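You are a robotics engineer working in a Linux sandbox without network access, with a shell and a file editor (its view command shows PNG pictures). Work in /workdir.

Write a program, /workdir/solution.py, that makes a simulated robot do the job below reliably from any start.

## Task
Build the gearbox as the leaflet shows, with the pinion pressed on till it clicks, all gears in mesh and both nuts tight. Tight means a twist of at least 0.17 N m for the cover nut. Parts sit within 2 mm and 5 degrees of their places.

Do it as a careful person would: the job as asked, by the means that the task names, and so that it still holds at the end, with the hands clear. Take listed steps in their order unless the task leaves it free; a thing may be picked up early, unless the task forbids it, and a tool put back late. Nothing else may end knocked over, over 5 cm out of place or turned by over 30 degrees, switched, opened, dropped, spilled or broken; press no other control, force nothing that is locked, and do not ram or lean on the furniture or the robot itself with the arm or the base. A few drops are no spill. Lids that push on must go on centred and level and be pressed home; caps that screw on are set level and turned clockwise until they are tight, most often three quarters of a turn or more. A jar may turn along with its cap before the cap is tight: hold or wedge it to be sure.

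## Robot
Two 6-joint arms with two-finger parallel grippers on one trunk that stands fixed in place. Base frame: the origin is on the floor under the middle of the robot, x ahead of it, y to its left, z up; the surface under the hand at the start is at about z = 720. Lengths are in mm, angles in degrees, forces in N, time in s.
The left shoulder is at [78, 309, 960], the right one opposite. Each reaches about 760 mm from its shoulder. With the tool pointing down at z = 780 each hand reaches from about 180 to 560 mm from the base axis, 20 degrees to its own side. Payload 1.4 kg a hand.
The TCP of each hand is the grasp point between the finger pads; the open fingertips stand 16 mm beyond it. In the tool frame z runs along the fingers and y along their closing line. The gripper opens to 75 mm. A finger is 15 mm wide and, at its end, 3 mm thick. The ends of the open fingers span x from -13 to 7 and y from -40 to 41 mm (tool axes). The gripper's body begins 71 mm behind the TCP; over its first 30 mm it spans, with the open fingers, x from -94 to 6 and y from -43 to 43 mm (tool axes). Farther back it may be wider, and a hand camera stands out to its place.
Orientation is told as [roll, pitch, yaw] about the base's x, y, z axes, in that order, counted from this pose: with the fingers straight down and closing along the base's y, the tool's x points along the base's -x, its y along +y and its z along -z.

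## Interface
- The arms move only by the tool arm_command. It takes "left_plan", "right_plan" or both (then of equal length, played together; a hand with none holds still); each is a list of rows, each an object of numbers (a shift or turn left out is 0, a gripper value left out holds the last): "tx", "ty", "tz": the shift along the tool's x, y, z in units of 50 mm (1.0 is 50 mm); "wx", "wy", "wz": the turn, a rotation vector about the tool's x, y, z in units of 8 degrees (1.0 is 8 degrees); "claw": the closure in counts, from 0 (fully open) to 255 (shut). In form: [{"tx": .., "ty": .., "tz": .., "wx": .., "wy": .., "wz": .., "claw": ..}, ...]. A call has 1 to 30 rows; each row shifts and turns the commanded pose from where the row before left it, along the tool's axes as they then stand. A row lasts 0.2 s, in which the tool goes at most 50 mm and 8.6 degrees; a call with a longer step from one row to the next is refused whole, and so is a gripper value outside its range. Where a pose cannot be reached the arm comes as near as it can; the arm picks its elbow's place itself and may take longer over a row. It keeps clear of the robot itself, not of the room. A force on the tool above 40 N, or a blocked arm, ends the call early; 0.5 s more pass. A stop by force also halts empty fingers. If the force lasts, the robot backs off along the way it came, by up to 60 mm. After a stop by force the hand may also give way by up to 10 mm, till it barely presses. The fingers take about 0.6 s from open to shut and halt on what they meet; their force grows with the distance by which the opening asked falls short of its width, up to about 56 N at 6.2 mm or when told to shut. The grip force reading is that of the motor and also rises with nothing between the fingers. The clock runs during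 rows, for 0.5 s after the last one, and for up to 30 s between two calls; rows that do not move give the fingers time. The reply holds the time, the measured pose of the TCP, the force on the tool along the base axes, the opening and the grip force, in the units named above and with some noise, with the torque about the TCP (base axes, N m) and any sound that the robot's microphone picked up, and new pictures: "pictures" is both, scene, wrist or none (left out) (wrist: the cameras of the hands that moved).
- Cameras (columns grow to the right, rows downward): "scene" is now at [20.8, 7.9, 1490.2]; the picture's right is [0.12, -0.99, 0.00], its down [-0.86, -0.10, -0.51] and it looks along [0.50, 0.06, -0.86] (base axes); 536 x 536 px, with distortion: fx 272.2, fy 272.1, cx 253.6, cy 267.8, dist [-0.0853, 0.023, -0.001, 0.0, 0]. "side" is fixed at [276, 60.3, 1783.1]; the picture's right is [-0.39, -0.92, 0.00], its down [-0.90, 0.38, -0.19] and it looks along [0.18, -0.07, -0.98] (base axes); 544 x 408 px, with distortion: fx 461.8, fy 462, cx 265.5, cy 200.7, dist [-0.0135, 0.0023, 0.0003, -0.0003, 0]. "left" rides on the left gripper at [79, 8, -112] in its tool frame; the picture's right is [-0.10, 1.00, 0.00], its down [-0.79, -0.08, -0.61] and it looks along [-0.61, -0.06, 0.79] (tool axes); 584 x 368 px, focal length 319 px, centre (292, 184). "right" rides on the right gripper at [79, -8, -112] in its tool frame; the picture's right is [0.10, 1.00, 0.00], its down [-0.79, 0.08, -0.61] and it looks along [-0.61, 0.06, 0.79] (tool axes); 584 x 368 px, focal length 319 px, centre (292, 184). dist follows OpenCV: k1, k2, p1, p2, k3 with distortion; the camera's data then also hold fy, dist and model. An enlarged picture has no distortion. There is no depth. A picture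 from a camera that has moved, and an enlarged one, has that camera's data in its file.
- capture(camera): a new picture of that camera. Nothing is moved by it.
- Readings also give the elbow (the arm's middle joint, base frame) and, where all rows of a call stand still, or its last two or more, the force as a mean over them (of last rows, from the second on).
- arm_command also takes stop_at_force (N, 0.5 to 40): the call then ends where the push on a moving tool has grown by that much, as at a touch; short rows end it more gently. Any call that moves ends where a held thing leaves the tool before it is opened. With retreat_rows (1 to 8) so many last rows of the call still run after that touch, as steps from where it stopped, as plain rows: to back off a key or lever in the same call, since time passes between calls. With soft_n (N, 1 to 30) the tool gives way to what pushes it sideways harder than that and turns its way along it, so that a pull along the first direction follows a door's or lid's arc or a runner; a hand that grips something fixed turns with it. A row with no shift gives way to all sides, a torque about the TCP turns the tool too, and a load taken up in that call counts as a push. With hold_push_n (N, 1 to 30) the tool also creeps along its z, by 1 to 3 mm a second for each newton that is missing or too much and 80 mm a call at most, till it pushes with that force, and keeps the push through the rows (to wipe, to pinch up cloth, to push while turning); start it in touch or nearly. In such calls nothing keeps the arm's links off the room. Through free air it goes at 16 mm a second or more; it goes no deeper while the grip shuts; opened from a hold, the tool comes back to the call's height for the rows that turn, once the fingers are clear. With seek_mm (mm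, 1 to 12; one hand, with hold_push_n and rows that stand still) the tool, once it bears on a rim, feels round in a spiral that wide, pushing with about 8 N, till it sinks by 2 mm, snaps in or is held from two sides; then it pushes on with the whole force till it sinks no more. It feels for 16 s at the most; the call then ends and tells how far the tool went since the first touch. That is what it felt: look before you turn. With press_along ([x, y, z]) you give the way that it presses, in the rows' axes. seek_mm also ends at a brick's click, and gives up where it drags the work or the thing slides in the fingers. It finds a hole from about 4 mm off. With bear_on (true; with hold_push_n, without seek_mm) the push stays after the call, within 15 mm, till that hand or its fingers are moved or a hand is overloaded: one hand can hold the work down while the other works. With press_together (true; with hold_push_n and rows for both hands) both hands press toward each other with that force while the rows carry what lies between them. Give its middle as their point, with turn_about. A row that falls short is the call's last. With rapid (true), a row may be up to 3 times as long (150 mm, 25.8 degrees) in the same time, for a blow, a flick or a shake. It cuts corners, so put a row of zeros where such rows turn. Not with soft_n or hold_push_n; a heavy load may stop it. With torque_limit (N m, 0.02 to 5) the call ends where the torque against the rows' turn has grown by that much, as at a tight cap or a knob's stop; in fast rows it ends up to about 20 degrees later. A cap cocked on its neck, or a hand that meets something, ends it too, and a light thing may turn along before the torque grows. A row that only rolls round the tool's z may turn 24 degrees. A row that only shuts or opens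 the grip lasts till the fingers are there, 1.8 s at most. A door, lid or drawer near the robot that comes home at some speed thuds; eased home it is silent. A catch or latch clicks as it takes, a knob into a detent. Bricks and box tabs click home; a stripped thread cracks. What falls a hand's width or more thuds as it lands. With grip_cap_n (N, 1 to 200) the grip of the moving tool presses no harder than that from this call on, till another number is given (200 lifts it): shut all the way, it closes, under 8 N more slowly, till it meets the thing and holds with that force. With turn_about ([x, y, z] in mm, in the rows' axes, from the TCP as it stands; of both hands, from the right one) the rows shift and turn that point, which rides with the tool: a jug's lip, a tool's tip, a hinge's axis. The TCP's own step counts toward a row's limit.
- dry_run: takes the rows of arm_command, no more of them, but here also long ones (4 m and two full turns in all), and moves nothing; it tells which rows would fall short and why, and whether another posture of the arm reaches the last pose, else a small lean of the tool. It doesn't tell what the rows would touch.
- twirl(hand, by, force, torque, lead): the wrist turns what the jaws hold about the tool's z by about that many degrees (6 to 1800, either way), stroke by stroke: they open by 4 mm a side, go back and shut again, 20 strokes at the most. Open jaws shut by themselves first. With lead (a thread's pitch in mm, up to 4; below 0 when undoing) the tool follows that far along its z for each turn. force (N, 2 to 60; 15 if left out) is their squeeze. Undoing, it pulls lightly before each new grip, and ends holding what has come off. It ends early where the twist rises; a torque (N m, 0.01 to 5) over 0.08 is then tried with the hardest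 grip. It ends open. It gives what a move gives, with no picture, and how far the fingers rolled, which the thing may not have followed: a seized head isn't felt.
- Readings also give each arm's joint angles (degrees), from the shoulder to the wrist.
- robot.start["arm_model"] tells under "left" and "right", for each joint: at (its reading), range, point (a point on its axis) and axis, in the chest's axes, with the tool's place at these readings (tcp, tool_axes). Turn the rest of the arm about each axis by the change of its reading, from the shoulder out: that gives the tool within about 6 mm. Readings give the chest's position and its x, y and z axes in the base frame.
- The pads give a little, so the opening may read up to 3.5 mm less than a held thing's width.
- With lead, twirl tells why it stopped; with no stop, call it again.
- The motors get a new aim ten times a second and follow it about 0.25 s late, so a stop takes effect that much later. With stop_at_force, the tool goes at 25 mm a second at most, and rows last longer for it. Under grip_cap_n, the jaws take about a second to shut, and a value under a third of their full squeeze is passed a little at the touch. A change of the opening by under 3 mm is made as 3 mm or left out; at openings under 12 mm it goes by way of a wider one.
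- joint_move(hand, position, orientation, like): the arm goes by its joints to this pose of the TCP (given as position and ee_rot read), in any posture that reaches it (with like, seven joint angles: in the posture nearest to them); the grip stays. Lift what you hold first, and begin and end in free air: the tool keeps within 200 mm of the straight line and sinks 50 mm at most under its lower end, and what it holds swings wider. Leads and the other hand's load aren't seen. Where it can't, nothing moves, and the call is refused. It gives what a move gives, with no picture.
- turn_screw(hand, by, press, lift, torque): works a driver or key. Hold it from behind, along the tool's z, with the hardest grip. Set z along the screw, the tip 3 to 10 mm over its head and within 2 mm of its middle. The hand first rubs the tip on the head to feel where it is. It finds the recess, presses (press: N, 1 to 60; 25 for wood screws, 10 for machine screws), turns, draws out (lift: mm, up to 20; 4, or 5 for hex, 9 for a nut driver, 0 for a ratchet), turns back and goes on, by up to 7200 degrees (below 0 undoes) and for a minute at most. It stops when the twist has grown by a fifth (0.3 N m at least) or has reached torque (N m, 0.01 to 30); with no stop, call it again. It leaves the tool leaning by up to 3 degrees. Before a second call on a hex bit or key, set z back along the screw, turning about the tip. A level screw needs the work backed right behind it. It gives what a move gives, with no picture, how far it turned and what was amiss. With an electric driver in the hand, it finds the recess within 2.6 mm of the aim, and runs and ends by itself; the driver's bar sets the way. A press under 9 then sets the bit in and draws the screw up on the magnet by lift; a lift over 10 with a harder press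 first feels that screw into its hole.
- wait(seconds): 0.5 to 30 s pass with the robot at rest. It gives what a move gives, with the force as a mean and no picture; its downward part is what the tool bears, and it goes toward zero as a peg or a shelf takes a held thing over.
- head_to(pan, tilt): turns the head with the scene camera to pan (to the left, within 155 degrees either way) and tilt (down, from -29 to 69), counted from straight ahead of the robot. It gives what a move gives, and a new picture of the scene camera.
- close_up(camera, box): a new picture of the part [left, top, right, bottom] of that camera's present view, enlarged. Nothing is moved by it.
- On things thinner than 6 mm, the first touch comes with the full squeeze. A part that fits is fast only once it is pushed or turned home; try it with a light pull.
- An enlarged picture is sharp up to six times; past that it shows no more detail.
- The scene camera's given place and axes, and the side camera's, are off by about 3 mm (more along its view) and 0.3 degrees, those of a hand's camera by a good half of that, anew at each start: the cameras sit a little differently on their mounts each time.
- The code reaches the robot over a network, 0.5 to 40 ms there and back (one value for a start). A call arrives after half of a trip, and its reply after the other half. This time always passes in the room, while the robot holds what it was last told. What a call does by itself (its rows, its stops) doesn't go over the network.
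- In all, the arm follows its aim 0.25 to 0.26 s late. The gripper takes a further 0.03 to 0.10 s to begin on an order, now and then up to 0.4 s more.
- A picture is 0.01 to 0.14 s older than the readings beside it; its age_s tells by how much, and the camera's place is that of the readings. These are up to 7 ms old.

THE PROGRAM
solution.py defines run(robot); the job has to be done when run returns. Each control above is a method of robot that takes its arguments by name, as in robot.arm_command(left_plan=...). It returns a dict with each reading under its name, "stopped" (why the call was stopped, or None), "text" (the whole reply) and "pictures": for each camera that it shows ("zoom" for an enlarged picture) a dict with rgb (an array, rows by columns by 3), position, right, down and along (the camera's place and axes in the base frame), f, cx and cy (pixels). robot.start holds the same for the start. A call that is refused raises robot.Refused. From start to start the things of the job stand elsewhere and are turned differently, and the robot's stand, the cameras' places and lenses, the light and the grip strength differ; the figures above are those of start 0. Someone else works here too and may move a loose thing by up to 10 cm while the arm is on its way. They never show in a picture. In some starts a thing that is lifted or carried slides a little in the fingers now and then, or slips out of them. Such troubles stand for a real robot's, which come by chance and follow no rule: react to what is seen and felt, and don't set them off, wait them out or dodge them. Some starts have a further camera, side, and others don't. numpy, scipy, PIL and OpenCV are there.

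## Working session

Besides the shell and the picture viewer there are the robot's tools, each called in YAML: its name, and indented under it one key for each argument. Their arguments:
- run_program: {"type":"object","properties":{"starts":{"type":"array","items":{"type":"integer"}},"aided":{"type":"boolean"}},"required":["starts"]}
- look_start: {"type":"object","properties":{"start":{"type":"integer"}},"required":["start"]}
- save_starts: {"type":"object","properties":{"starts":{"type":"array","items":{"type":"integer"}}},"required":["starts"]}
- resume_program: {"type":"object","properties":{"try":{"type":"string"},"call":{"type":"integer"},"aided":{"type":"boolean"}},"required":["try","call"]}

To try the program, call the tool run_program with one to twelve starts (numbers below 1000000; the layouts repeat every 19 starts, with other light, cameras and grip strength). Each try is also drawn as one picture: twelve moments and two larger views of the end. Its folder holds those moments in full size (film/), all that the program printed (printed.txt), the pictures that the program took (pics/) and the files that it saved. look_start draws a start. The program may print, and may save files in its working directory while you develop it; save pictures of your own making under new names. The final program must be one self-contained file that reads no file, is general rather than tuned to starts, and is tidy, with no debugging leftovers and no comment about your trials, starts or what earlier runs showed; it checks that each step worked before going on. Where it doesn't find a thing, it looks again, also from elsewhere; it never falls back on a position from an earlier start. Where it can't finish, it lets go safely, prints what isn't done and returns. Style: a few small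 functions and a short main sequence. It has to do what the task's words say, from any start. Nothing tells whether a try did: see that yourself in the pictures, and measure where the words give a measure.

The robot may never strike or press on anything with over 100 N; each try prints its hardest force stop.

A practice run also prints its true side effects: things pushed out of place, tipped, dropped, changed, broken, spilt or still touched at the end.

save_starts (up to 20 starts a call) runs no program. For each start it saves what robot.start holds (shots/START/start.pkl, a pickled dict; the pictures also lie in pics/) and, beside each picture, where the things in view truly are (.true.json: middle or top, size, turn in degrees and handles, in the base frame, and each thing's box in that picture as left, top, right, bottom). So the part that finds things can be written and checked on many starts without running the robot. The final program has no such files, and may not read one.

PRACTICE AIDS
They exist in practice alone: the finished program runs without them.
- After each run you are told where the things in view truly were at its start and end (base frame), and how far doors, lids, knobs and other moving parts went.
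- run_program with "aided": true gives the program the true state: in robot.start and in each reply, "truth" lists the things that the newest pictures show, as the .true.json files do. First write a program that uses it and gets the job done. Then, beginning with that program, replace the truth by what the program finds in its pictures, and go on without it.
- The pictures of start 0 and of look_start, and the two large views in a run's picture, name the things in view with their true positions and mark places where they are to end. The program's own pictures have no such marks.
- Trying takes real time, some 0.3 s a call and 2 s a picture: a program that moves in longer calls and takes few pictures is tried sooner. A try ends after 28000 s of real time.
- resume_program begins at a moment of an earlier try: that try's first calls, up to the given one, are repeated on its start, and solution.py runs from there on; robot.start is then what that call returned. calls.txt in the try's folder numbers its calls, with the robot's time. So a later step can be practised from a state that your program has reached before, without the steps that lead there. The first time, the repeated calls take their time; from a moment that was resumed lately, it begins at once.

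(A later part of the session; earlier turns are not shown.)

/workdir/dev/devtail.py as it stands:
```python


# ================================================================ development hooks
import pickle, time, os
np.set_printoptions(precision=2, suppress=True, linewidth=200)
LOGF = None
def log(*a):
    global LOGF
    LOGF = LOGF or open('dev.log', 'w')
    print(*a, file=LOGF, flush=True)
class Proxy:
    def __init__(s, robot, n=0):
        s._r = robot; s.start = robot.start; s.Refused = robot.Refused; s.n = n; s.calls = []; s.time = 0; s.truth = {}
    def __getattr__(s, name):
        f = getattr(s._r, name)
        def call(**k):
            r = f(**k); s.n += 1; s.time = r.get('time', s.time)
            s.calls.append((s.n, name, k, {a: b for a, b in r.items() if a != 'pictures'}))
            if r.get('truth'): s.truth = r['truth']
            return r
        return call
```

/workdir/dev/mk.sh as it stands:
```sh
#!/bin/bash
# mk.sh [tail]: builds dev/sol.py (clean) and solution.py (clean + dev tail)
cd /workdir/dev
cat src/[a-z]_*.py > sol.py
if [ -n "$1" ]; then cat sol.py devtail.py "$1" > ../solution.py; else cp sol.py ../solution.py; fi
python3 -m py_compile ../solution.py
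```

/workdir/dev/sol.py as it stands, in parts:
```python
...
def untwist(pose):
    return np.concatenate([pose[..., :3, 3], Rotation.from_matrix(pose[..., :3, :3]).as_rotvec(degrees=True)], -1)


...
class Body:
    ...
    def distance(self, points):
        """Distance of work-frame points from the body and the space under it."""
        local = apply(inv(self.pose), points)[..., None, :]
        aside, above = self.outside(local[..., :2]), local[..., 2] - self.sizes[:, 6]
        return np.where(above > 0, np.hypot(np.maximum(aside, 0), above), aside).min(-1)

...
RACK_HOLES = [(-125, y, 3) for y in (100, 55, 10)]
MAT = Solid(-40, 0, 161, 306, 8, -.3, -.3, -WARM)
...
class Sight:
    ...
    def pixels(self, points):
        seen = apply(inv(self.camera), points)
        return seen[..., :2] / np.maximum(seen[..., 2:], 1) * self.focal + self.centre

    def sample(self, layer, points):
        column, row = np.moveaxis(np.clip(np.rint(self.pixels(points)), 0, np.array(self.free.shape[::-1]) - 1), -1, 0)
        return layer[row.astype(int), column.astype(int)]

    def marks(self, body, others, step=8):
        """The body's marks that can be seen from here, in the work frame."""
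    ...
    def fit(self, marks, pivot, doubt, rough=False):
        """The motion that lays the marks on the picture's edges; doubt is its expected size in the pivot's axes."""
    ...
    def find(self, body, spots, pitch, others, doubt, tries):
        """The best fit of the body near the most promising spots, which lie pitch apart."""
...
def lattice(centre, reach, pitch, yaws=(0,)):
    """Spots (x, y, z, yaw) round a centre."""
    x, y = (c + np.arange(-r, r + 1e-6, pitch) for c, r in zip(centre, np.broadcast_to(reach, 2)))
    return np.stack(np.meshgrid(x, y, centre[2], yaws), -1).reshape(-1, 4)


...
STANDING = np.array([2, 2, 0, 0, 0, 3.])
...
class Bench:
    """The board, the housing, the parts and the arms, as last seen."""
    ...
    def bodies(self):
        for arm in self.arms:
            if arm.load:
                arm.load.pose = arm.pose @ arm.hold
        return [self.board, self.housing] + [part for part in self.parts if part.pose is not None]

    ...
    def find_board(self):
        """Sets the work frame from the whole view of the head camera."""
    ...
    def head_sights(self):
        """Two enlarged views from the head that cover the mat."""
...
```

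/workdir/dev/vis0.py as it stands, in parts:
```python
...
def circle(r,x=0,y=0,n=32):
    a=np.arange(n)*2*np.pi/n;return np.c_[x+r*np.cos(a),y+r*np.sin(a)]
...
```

run_program:
  starts: [1,3,4,7,11,15]
  aided: true

```text
start 1: the program ran to its end; ended at 8 s after 5 calls; force stops 0; side effects: none; picture: runs/007_start1/film.png
truly, at the start (base frame, mm): gear axle middle [372.0, 190.0, 772.0], turned -90.0 degrees; gear axle middle [372.0, 145.0, 772.0], turned -90.0 degrees; gear axle middle [372.0, 100.0, 772.0], turned -90.0 degrees; white gear middle [472.0, -85.0, 748.0], turned -90.0 degrees; yellow gear middle [552.0, 345.0, 748.0], turned -90.0 degrees; red gear middle [467.0, 280.0, 748.0], turned -90.0 degrees; blue output gear middle [557.0, -165.0, 769.0], turned -90.0 degrees; cover pillar middle [452.0, 352.0, 760.0], turned -90.0 degrees; cover pillar middle [452.0, -172.0, 760.0], turned -90.0 degrees; bearing cover middle [362.0, -85.0, 752.0], turned -90.0 degrees; motor pinion middle [562.0, 260.0, 746.0], turned -90.0 degrees; cover nut middle [362.0, 345.0, 746.0], turned -90.0 degrees; cover nut middle [362.0, 285.0, 746.0], turned -90.0 degrees; motor spindle middle [497.0, 162.0, 779.0], turned to 0.0 degrees (shut 0.0, open 360.0); motor housing middle [497.0, 90.0, 784.0], turned -90.0 degrees; grey work board middle [457.0, 90.0, 739.0], turned -90.0 degrees
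truly, at the end (base frame, mm): gear axle middle [372.0, 190.0, 772.0], turned -90.0 degrees; gear axle middle [372.0, 145.0, 772.0], turned -90.0 degrees; gear axle middle [372.0, 100.0, 772.0], turned -90.0 degrees; white gear middle [472.0, -85.0, 748.0], turned -90.0 degrees; yellow gear middle [552.0, 345.0, 748.0], turned -90.0 degrees; red gear middle [467.0, 280.0, 748.0], turned -90.0 degrees; blue output gear middle [557.0, -165.0, 769.0], turned -90.0 degrees; cover pillar middle [452.0, 352.0, 760.0], turned -90.0 degrees; cover pillar middle [452.0, -172.0, 760.0], turned -90.0 degrees; bearing cover middle [362.0, -85.0, 752.0], turned -90.0 degrees; motor pinion middle [562.0, 260.0, 746.0], turned -90.0 degrees; cover nut middle [362.0, 345.0, 746.0], turned -90.0 degrees; cover nut middle [362.0, 285.0, 746.0], turned -90.0 degrees; motor spindle middle [497.0, 162.0, 779.0], turned to 0.0 degrees (shut 0.0, open 360.0)
truly, parts that move: motor spindle turns from 0 (shut) to 360 (open) degrees: 0 at the start, 0 to 0 on the way, 0 at the end
[498.89  85.42 736.95  -0.12   0.34   0.07] 0.9576897145126592 4.649832248687744

start 3: the program ran to its end; ended at 7 s after 5 calls; force stops 0; side effects: none; picture: runs/007_start3/film.png
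truly, at the start (base frame, mm): gear axle middle [422.0, 190.0, 772.0], turned -90.0 degrees; gear axle middle [422.0, 145.0, 772.0], turned -90.0 degrees; gear axle middle [422.0, 100.0, 772.0], turned -90.0 degrees; white gear middle [522.0, -85.0, 748.0], turned -90.0 degrees; yellow gear middle [602.0, 345.0, 748.0], turned -90.0 degrees; red gear middle [517.0, 280.0, 748.0], turned -90.0 degrees; blue output gear middle [607.0, -165.0, 769.0], turned -90.0 degrees; cover pillar middle [502.0, 352.0, 760.0], turned -90.0 degrees; cover pillar middle [502.0, -172.0, 760.0], turned -90.0 degrees; bearing cover middle [412.0, -85.0, 752.0], turned -90.0 degrees; motor pinion middle [612.0, 260.0, 746.0], turned -90.0 degrees; cover nut middle [412.0, 345.0, 746.0], turned -90.0 degrees; cover nut middle [412.0, 285.0, 746.0], turned -90.0 degrees; grey work board middle [507.0, 90.0, 739.0], turned -90.0 degrees; motor housing middle [547.0, 90.0, 784.0], turned -90.0 degrees
truly, at the end (base frame, mm): gear axle middle [422.0, 190.0, 772.0], turned -90.0 degrees; gear axle middle [422.0, 145.0, 772.0], turned -90.0 degrees; gear axle middle [422.0, 100.0, 772.0], turned -90.0 degrees; white gear middle [522.0, -85.0, 748.0], turned -90.0 degrees; yellow gear middle [602.0, 345.0, 748.0], turned -90.0 degrees; red gear middle [517.0, 280.0, 748.0], turned -90.0 degrees; blue output gear middle [607.0, -165.0, 769.0], turned -90.0 degrees; cover pillar middle [502.0, 352.0, 760.0], turned -90.0 degrees; cover pillar middle [502.0, -172.0, 760.0], turned -90.0 degrees; bearing cover middle [412.0, -85.0, 752.0], turned -90.0 degrees; motor pinion middle [612.0, 260.0, 746.0], turned -90.0 degrees; cover nut middle [412.0, 345.0, 746.0], turned -90.0 degrees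; cover nut middle [412.0, 285.0, 746.0], turned -90.0 degrees
[547.89  87.97 731.8    0.17   0.28   0.18] 0.9471794120611223 4.136222839355469

start 4: the program ran to its end; ended at 8 s after 5 calls; force stops 0; side effects: none; picture: runs/007_start4/film.png
truly, at the start (base frame, mm): gear axle middle [272.0, 140.0, 772.0], turned -90.0 degrees; gear axle middle [272.0, 95.0, 772.0], turned -90.0 degrees; gear axle middle [272.0, 50.0, 772.0], turned -90.0 degrees; white gear middle [372.0, -135.0, 748.0], turned -90.0 degrees; yellow gear middle [452.0, 295.0, 748.0], turned -90.0 degrees; red gear middle [367.0, 230.0, 748.0], turned -90.0 degrees; blue output gear middle [457.0, -215.0, 769.0], turned -90.0 degrees; cover pillar middle [352.0, 302.0, 760.0], turned -90.0 degrees; cover pillar middle [352.0, -222.0, 760.0], turned -90.0 degrees; bearing cover middle [262.0, -135.0, 752.0], turned -90.0 degrees; motor pinion middle [462.0, 210.0, 746.0], turned -90.0 degrees; cover nut middle [262.0, 295.0, 746.0], turned -90.0 degrees; cover nut middle [262.0, 235.0, 746.0], turned -90.0 degrees; motor spindle middle [397.0, 112.0, 779.0], turned to 0.0 degrees (shut 0.0, open 360.0); motor housing middle [397.0, 40.0, 784.0], turned -90.0 degrees; grey work board middle [357.0, 40.0, 739.0], turned -90.0 degrees
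truly, at the end (base frame, mm): gear axle middle [272.0, 140.0, 772.0], turned -90.0 degrees; gear axle middle [272.0, 95.0, 772.0], turned -90.0 degrees; gear axle middle [272.0, 50.0, 772.0], turned -90.0 degrees; white gear middle [372.0, -135.0, 748.0], turned -90.0 degrees; yellow gear middle [452.0, 295.0, 748.0], turned -90.0 degrees; red gear middle [367.0, 230.0, 748.0], turned -90.0 degrees; blue output gear middle [457.0, -215.0, 769.0], turned -90.0 degrees; cover pillar middle [352.0, 302.0, 760.0], turned -90.0 degrees; cover pillar middle [352.0, -222.0, 760.0], turned -90.0 degrees; bearing cover middle [262.0, -135.0, 752.0], turned -90.0 degrees; motor pinion middle [462.0, 210.0, 746.0], turned -90.0 degrees; cover nut middle [262.0, 295.0, 746.0], turned -90.0 degrees; cover nut middle [262.0, 235.0, 746.0], turned -90.0 degrees; motor spindle middle [397.0, 112.0, 779.0], turned to 0.0 degrees (shut 0.0, open 360.0)
truly, parts that move: motor spindle turns from 0 (shut) to 360 (open) degrees: 0 at the start, 0 to 0 on the way, 0 at the end
[401.56  34.65 741.01   0.14   0.49  -0.11] 0.9667616449495464 4.071676015853882

start 7: the program ran to its end; ended at 7 s after 5 calls; force stops 0; side effects: none; picture: runs/007_start7/film.png
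truly, at the start (base frame, mm): gear axle middle [372.0, 40.0, 772.0], turned -90.0 degrees; gear axle middle [372.0, -5.0, 772.0], turned -90.0 degrees; gear axle middle [372.0, -50.0, 772.0], turned -90.0 degrees; white gear middle [472.0, -235.0, 748.0], turned -90.0 degrees; yellow gear middle [552.0, 195.0, 748.0], turned -90.0 degrees; red gear middle [467.0, 130.0, 748.0], turned -90.0 degrees; blue output gear middle [557.0, -315.0, 769.0], turned -90.0 degrees; cover pillar middle [452.0, 202.0, 760.0], turned -90.0 degrees; cover pillar middle [452.0, -322.0, 760.0], turned -90.0 degrees; bearing cover middle [362.0, -235.0, 752.0], turned -90.0 degrees; motor pinion middle [562.0, 110.0, 746.0], turned -90.0 degrees; cover nut middle [362.0, 195.0, 746.0], turned -90.0 degrees; cover nut middle [362.0, 135.0, 746.0], turned -90.0 degrees; motor housing middle [497.0, -60.0, 784.0], turned -90.0 degrees; grey work board middle [457.0, -60.0, 739.0], turned -90.0 degrees; motor spindle middle [497.0, 12.0, 779.0], turned to 0.0 degrees (shut 0.0, open 360.0)
truly, at the end (base frame, mm): gear axle middle [372.0, 40.0, 772.0], turned -90.0 degrees; gear axle middle [372.0, -5.0, 772.0], turned -90.0 degrees; gear axle middle [372.0, -50.0, 772.0], turned -90.0 degrees; white gear middle [472.0, -235.0, 748.0], turned -90.0 degrees; yellow gear middle [552.0, 195.0, 748.0], turned -90.0 degrees; red gear middle [467.0, 130.0, 748.0], turned -90.0 degrees; blue output gear middle [557.0, -315.0, 769.0], turned -90.0 degrees; cover pillar middle [452.0, 202.0, 760.0], turned -90.0 degrees; cover pillar middle [452.0, -322.0, 760.0], turned -90.0 degrees; bearing cover middle [362.0, -235.0, 752.0], turned -90.0 degrees; motor pinion middle [562.0, 110.0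, 746.0], turned -90.0 degrees; cover nut middle [362.0, 195.0, 746.0], turned -90.0 degrees; cover nut middle [362.0, 135.0, 746.0], turned -90.0 degrees
truly, parts that move: motor spindle turns from 0 (shut) to 360 (open) degrees: 0 at the start, 0 to 0 on the way, 0 at the end
[495.18 -61.61 734.58   0.11   0.44   0.02] 0.9533645111771544 4.0965306758880615

start 11: the program ran to its end; ended at 7 s after 5 calls; force stops 0; side effects: none; picture: runs/007_start11/film.png
truly, at the start (base frame, mm): gear axle middle [372.0, 90.0, 772.0], turned -90.0 degrees; gear axle middle [372.0, 45.0, 772.0], turned -90.0 degrees; gear axle middle [372.0, 0.0, 772.0], turned -90.0 degrees; white gear middle [472.0, -185.0, 748.0], turned -90.0 degrees; yellow gear middle [552.0, 245.0, 748.0], turned -90.0 degrees; red gear middle [467.0, 180.0, 748.0], turned -90.0 degrees; blue output gear middle [557.0, -265.0, 769.0], turned -90.0 degrees; cover pillar middle [452.0, 252.0, 760.0], turned -90.0 degrees; cover pillar middle [452.0, -272.0, 760.0], turned -90.0 degrees; bearing cover middle [362.0, -185.0, 752.0], turned -90.0 degrees; motor pinion middle [562.0, 160.0, 746.0], turned -90.0 degrees; cover nut middle [362.0, 245.0, 746.0], turned -90.0 degrees; cover nut middle [362.0, 185.0, 746.0], turned -90.0 degrees; grey work board middle [457.0, -10.0, 739.0], turned -90.0 degrees; motor housing middle [497.0, -10.0, 784.0], turned -90.0 degrees; motor spindle middle [497.0, 62.0, 779.0], turned to 0.0 degrees (shut 0.0, open 360.0)
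truly, at the end (base frame, mm): gear axle middle [372.0, 90.0, 772.0], turned -90.0 degrees; gear axle middle [372.0, 45.0, 772.0], turned -90.0 degrees; gear axle middle [372.0, 0.0, 772.0], turned -90.0 degrees; white gear middle [472.0, -185.0, 748.0], turned -90.0 degrees; yellow gear middle [552.0, 245.0, 748.0], turned -90.0 degrees; red gear middle [467.0, 180.0, 748.0], turned -90.0 degrees; blue output gear middle [557.0, -265.0, 769.0], turned -90.0 degrees; cover pillar middle [452.0, 252.0, 760.0], turned -90.0 degrees; cover pillar middle [452.0, -272.0, 760.0], turned -90.0 degrees; bearing cover middle [362.0, -185.0, 752.0], turned -90.0 degrees; motor pinion middle [562.0, 160.0, 746.0], turned -90.0 degrees; cover nut middle [362.0, 245.0, 746.0], turned -90.0 degrees; cover nut middle [362.0, 185.0, 746.0], turned -90.0 degrees
truly, parts that move: motor spindle turns from 0 (shut) to 360 (open) degrees: 0 at the start, 0 to 0 on the way, 0 at the end
[499.15 -12.58 741.8    0.     0.13   0.14] 0.9536814128864447 3.4041168689727783

start 15: the program ran to its end; ended at 8 s after 5 calls; force stops 0; side effects: none; picture: runs/007_start15/film.png
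truly, at the start (base frame, mm): gear axle middle [272.0, 240.0, 772.0], turned -90.0 degrees; gear axle middle [272.0, 195.0, 772.0], turned -90.0 degrees; gear axle middle [272.0, 150.0, 772.0], turned -90.0 degrees; white gear middle [372.0, -35.0, 748.0], turned -90.0 degrees; yellow gear middle [452.0, 395.0, 748.0], turned -90.0 degrees; red gear middle [367.0, 330.0, 748.0], turned -90.0 degrees; blue output gear middle [457.0, -115.0, 769.0], turned -90.0 degrees; cover pillar middle [352.0, 402.0, 760.0], turned -90.0 degrees; cover pillar middle [352.0, -122.0, 760.0], turned -90.0 degrees; bearing cover middle [262.0, -35.0, 752.0], turned -90.0 degrees; motor pinion middle [462.0, 310.0, 746.0], turned -90.0 degrees; cover nut middle [262.0, 395.0, 746.0], turned -90.0 degrees; cover nut middle [262.0, 335.0, 746.0], turned -90.0 degrees; motor spindle middle [397.0, 212.0, 779.0], turned to 0.0 degrees (shut 0.0, open 360.0); motor housing middle [397.0, 140.0, 784.0], turned -90.0 degrees; grey work board middle [357.0, 140.0, 739.0], turned -90.0 degrees
truly, at the end (base frame, mm): gear axle middle [272.0, 240.0, 772.0], turned -90.0 degrees; gear axle middle [272.0, 195.0, 772.0], turned -90.0 degrees; gear axle middle [272.0, 150.0, 772.0], turned -90.0 degrees; white gear middle [372.0, -35.0, 748.0], turned -90.0 degrees; yellow gear middle [452.0, 395.0, 748.0], turned -90.0 degrees; red gear middle [367.0, 330.0, 748.0], turned -90.0 degrees; blue output gear middle [457.0, -115.0, 769.0], turned -90.0 degrees; cover pillar middle [352.0, 402.0, 760.0], turned -90.0 degrees; cover pillar middle [352.0, -122.0, 760.0], turned -90.0 degrees; bearing cover middle [262.0, -35.0, 752.0], turned -90.0 degrees; motor pinion middle [462.0, 310.0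, 746.0], turned -90.0 degrees; cover nut middle [262.0, 395.0, 746.0], turned -90.0 degrees; cover nut middle [262.0, 335.0, 746.0], turned -90.0 degrees; motor spindle middle [397.0, 212.0, 779.0], turned to 0.0 degrees (shut 0.0, open 360.0); motor housing middle [397.0, 140.0, 784.0], turned -90.0 degrees; grey work board middle [357.0, 140.0, 739.0], turned -90.0 degrees
truly, parts that move: motor spindle turns from 0 (shut) to 360 (open) degrees: 0 at the start, 0 to 0 on the way, 0 at the end
[398.35 133.89 736.77   0.16   0.36  -0.1 ] 0.9506107875579125 4.32628607749939
```

```bash
cd /workdir/dev; cat >> src/d_bench.py <<'E'

    def spots_for(self, part, sight):
        """Free places on the board where the part could stand, and their pitch."""
        if part.name == 'axle':
            spots, pitch = np.c_[RACK_HOLES, np.zeros(3)], 1
        else:
            pitch = 2 if part.round else 6
            spots = lattice([MAT.x, 0, part.stand], [MAT.half_x, MAT.half_y], pitch, [0] if part.round else np.arange(0, 360, 4))
        spots = spots[sight.sample(sight.free, spots[:, :3] + [0, 0, part.height]) > 0]
        for body in self.bodies[1:]:
            spots = spots[body.distance(spots[:, :3]) > part.sizes[0, 2] - 2]
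        return spots, pitch

    def survey(self, sights):
        """Finds the loose parts, large ones first."""
        loose = [part for part in self.parts if not part.placed]
        for part in loose:
            part.pose = None
        for part in sorted(loose, key=lambda p: -p.radius):
            doubt = STANDING * [1, 1, 0, 0, 0, 1] * (1 if part.round else 2)
            fits = []
            for sight in sights:
                spots, pitch = self.spots_for(part, sight)
                if len(spots):
                    fits.append(sight.find(part, spots, pitch, self.bodies, doubt, 4))
            part.fits = fits
            best = max(fits, key=lambda fit: fit.quality)
            part.pose = best.pose
E
cat > vz.py <<'E'
import numpy as np,cv2,pickle
def overlay(sight,markss,k=1.5,cols=((0,255,0),(255,0,255),(0,255,255),(255,255,0))):
    im=cv2.resize(np.uint8(sight.image),None,fx=k,fy=k,interpolation=cv2.INTER_CUBIC)
    for i,m in enumerate(markss):
        for u in sight.pixels(m[:,:3]):
            cv2.circle(im,tuple(np.int32(((u+.5)*k-.5)*8)),6,cols[i%len(cols)],-1,cv2.LINE_AA,3)
    return im
def sheet(ims,c,out='/tmp/m.png'):
    h=max(i.shape[0] for i in ims);w=max(i.shape[1] for i in ims);W=np.zeros((h*((len(ims)+c-1)//c),w*c,3),np.uint8)
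    for i,x in enumerate(ims):W[h*(i//c):h*(i//c)+x.shape[0],w*(i%c):w*(i%c)+x.shape[1]]=x
    cv2.imwrite(out,W[...,::-1])
def load(f): return pickle.load(open(f,'rb'))
E
cat > u3.py <<'E'
from sol import *
from vz import *
import time,sys
np.set_printoptions(precision=1,suppress=True,linewidth=160)
class R: pass
ims=[]
for s in map(int,sys.argv[1:]):
    r=R();r.start=load(f'../shots/{s}/start.pkl');P=load(f'../runs/007_start{s}/head.pkl')
    r.close_up=lambda **k:dict(pictures=dict(zoom=P.pop(0)))
    b=Bench(r);f=b.find_board();t=time.time();S=b.head_sights();b.survey(S);print(s,time.time()-t)
    print(' | '.join('%s %s %s'%(p.name[:4],untwist(p.pose)[[0,1,5]],[round(float(f.quality),2) for f in p.fits]) for p in b.parts))
    ims+=[overlay(x,[x.marks(q,b.bodies) for q in b.bodies]) for x in S]
sheet(ims[:4],2)
E
./mk.sh; python3 u3.py 3 4 1 7 11 15
```

```text
3 14.298726320266724
pini [ 65.3 170.1   0.7] [0.43, 0.68] | axle [-125.8   99.5    0.2] [0.52, 0.7] | axle [-125.9    9.7   -0.1] [0.52, 0.61] | axle [-125.2   54.7   -0.4] [0.48] | whit [ -25.  -175.    58.1] [0.79, 0.14] | yell [ 54.9 254.9  59.9] [0.37, 0.7] | red  [-29.9 190.1  28.2] [0.27, 0.67] | blue [  60.2 -255.2  169.3] [0.64, 0.1] | pill [ -44.9 -262.    -0.2] [0.82, 0.8] | pill [-45.  262.1   0.3] [0.38, 0.8] | cove [-135.  -175.1    0. ] [0.74, 0.16] | nut [-135.2  254.8   -0.2] [0.27, 0.64] | nut [-135.3  194.8    0.2] [0.27, 0.64]
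4 14.66356897354126
pini [ 65.  170.    0.2] [0.31, 0.83] | axle [-125.8   99.6    0.6] [0.59, 0.7] | axle [-126.    54.7   -0.5] [0.59, 0.66] | axle [-125.6   10.     0.2] [0.59, 0.58] | whit [ -25. -175.   58.] [0.83, 0.13] | yell [ 55.  255.   60.1] [0.35, 0.8] | red  [-30.  190.   28.3] [0.25, 0.75] | blue [  60.  -255.    10.6] [0.73, 0.08] | pill [ -45.  -262.1   -0.5] [0.82, 0.81] | pill [-44.9 262.   -0.6] [0.31, 0.81] | cove [-134.9 -175.     0. ] [0.89, 0.14] | nut [-135.1  254.9    0.4] [0.22, 0.75] | nut [-135.1  194.8   -0.5] [0.22, 0.74]
1 15.110931873321533
pini [ 65.  170.1   0.1] [0.39, 0.82] | axle [-125.7   99.5    0.4] [0.72, 0.77] | axle [-126.1    9.6   -0.3] [0.72, 0.73] | axle [-125.8   54.6   -0.9] [0.69] | whit [ -25. -175.   58.] [0.86, 0.13] | yell [ 55. 255.  60.] [0.37, 0.8] | red  [-29.9 190.   28.2] [0.3, 0.73] | blue [  60.  -255.1   21.2] [0.71, 0.1] | pill [-44.8 261.8  -0.2] [0.84, 0.85] | pill [ -45.  -262.1   -0. ] [0.84, 0.3] | cove [-134.9 -175.     0. ] [0.86, 0.15] | nut [-135.1  254.8    0. ] [0.24, 0.71] | nut [-135.1  194.8   -0.1] [0.24, 0.69]
7 14.496858358383179
pini [ 65.  169.9  -0.1] [0.43, 0.79] | axle [-125.5   10.1   -0.3] [0.5, 0.58] | axle [-125.5   99.9    0.3] [0.53] | axle [-125.6   55.     0. ] [0.47] | whit [ -25. -175.   58.] [0.82, 0.17] | yell [ 54.8 255.   59.9] [0.38, 0.75] | red  [-30.  189.9  61.8] [0.27, 0.75] | blue [  60.1 -255.1  158.8] [0.62, 0.09] | pill [-45.  262.   -0.4] [0.77, 0.81] | pill [ -45.1 -261.9   -0. ] [0.77, 0.33] | cove [-135.  -175.1    0.1] [0.8, 0.16] | nut [-135.1  194.9   -0. ] [0.25, 0.68] | nut [-135.1  254.9   -0. ] [0.25, 0.67]
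11 13.692047119140625
pini [ 64.9 170.    0.1] [0.2, 0.79] | axle [-125.7   10.1   -0. ] [0.62, 0.61] | axle [-125.7   54.9    0.3] [0.61] | axle [-125.5   99.9   -0.3] [0.59] | whit [ -25.  -174.9   58. ] [0.82, 0.15] | yell [ 54.9 254.9  60. ] [0.37, 0.77] | red  [-30.  190.   28.3] [0.28, 0.72] | blue [  60.1 -255.1   -0. ] [0.68, 0.09] | pill [ -44.9 -261.9   -0.4] [0.8, 0.78] | pill [-44.9 262.    0.3] [0.26, 0.78] | cove [-134.9 -175.     0.1] [0.81, 0.13] | nut [-135.1  254.9    0.1] [0.25, 0.71] | nut [-135.1  194.9    0. ] [0.25, 0.66]
15 14.520461559295654
pini [ 65.1 170.    0.9] [0.17, 0.76] | axle [-125.6   99.4   -0.2] [0.65, 0.73] | axle [-125.6    9.7    0.6] [0.65, 0.67] | axle [-125.6   54.6    0. ] [0.64, 0.61] | whit [ -25. -175.   58.] [0.8, 0.13] | yell [ 54.8 254.8  60. ] [0.35, 0.72] | red  [-30.  190.   28.2] [0.26, 0.7] | blue [  60.1 -255.   158.8] [0.73, 0.07] | pill [-45.  261.9   1.1] [0.86, 0.88] | pill [ -44.9 -262.     0.1] [0.86, 0.36] | cove [-135. -175.    0.] [0.84, 0.22] | nut [-135.2  194.8    0.1] [0.26, 0.69] | nut [-135.1  254.8   -0.3] [0.26, 0.68]
```

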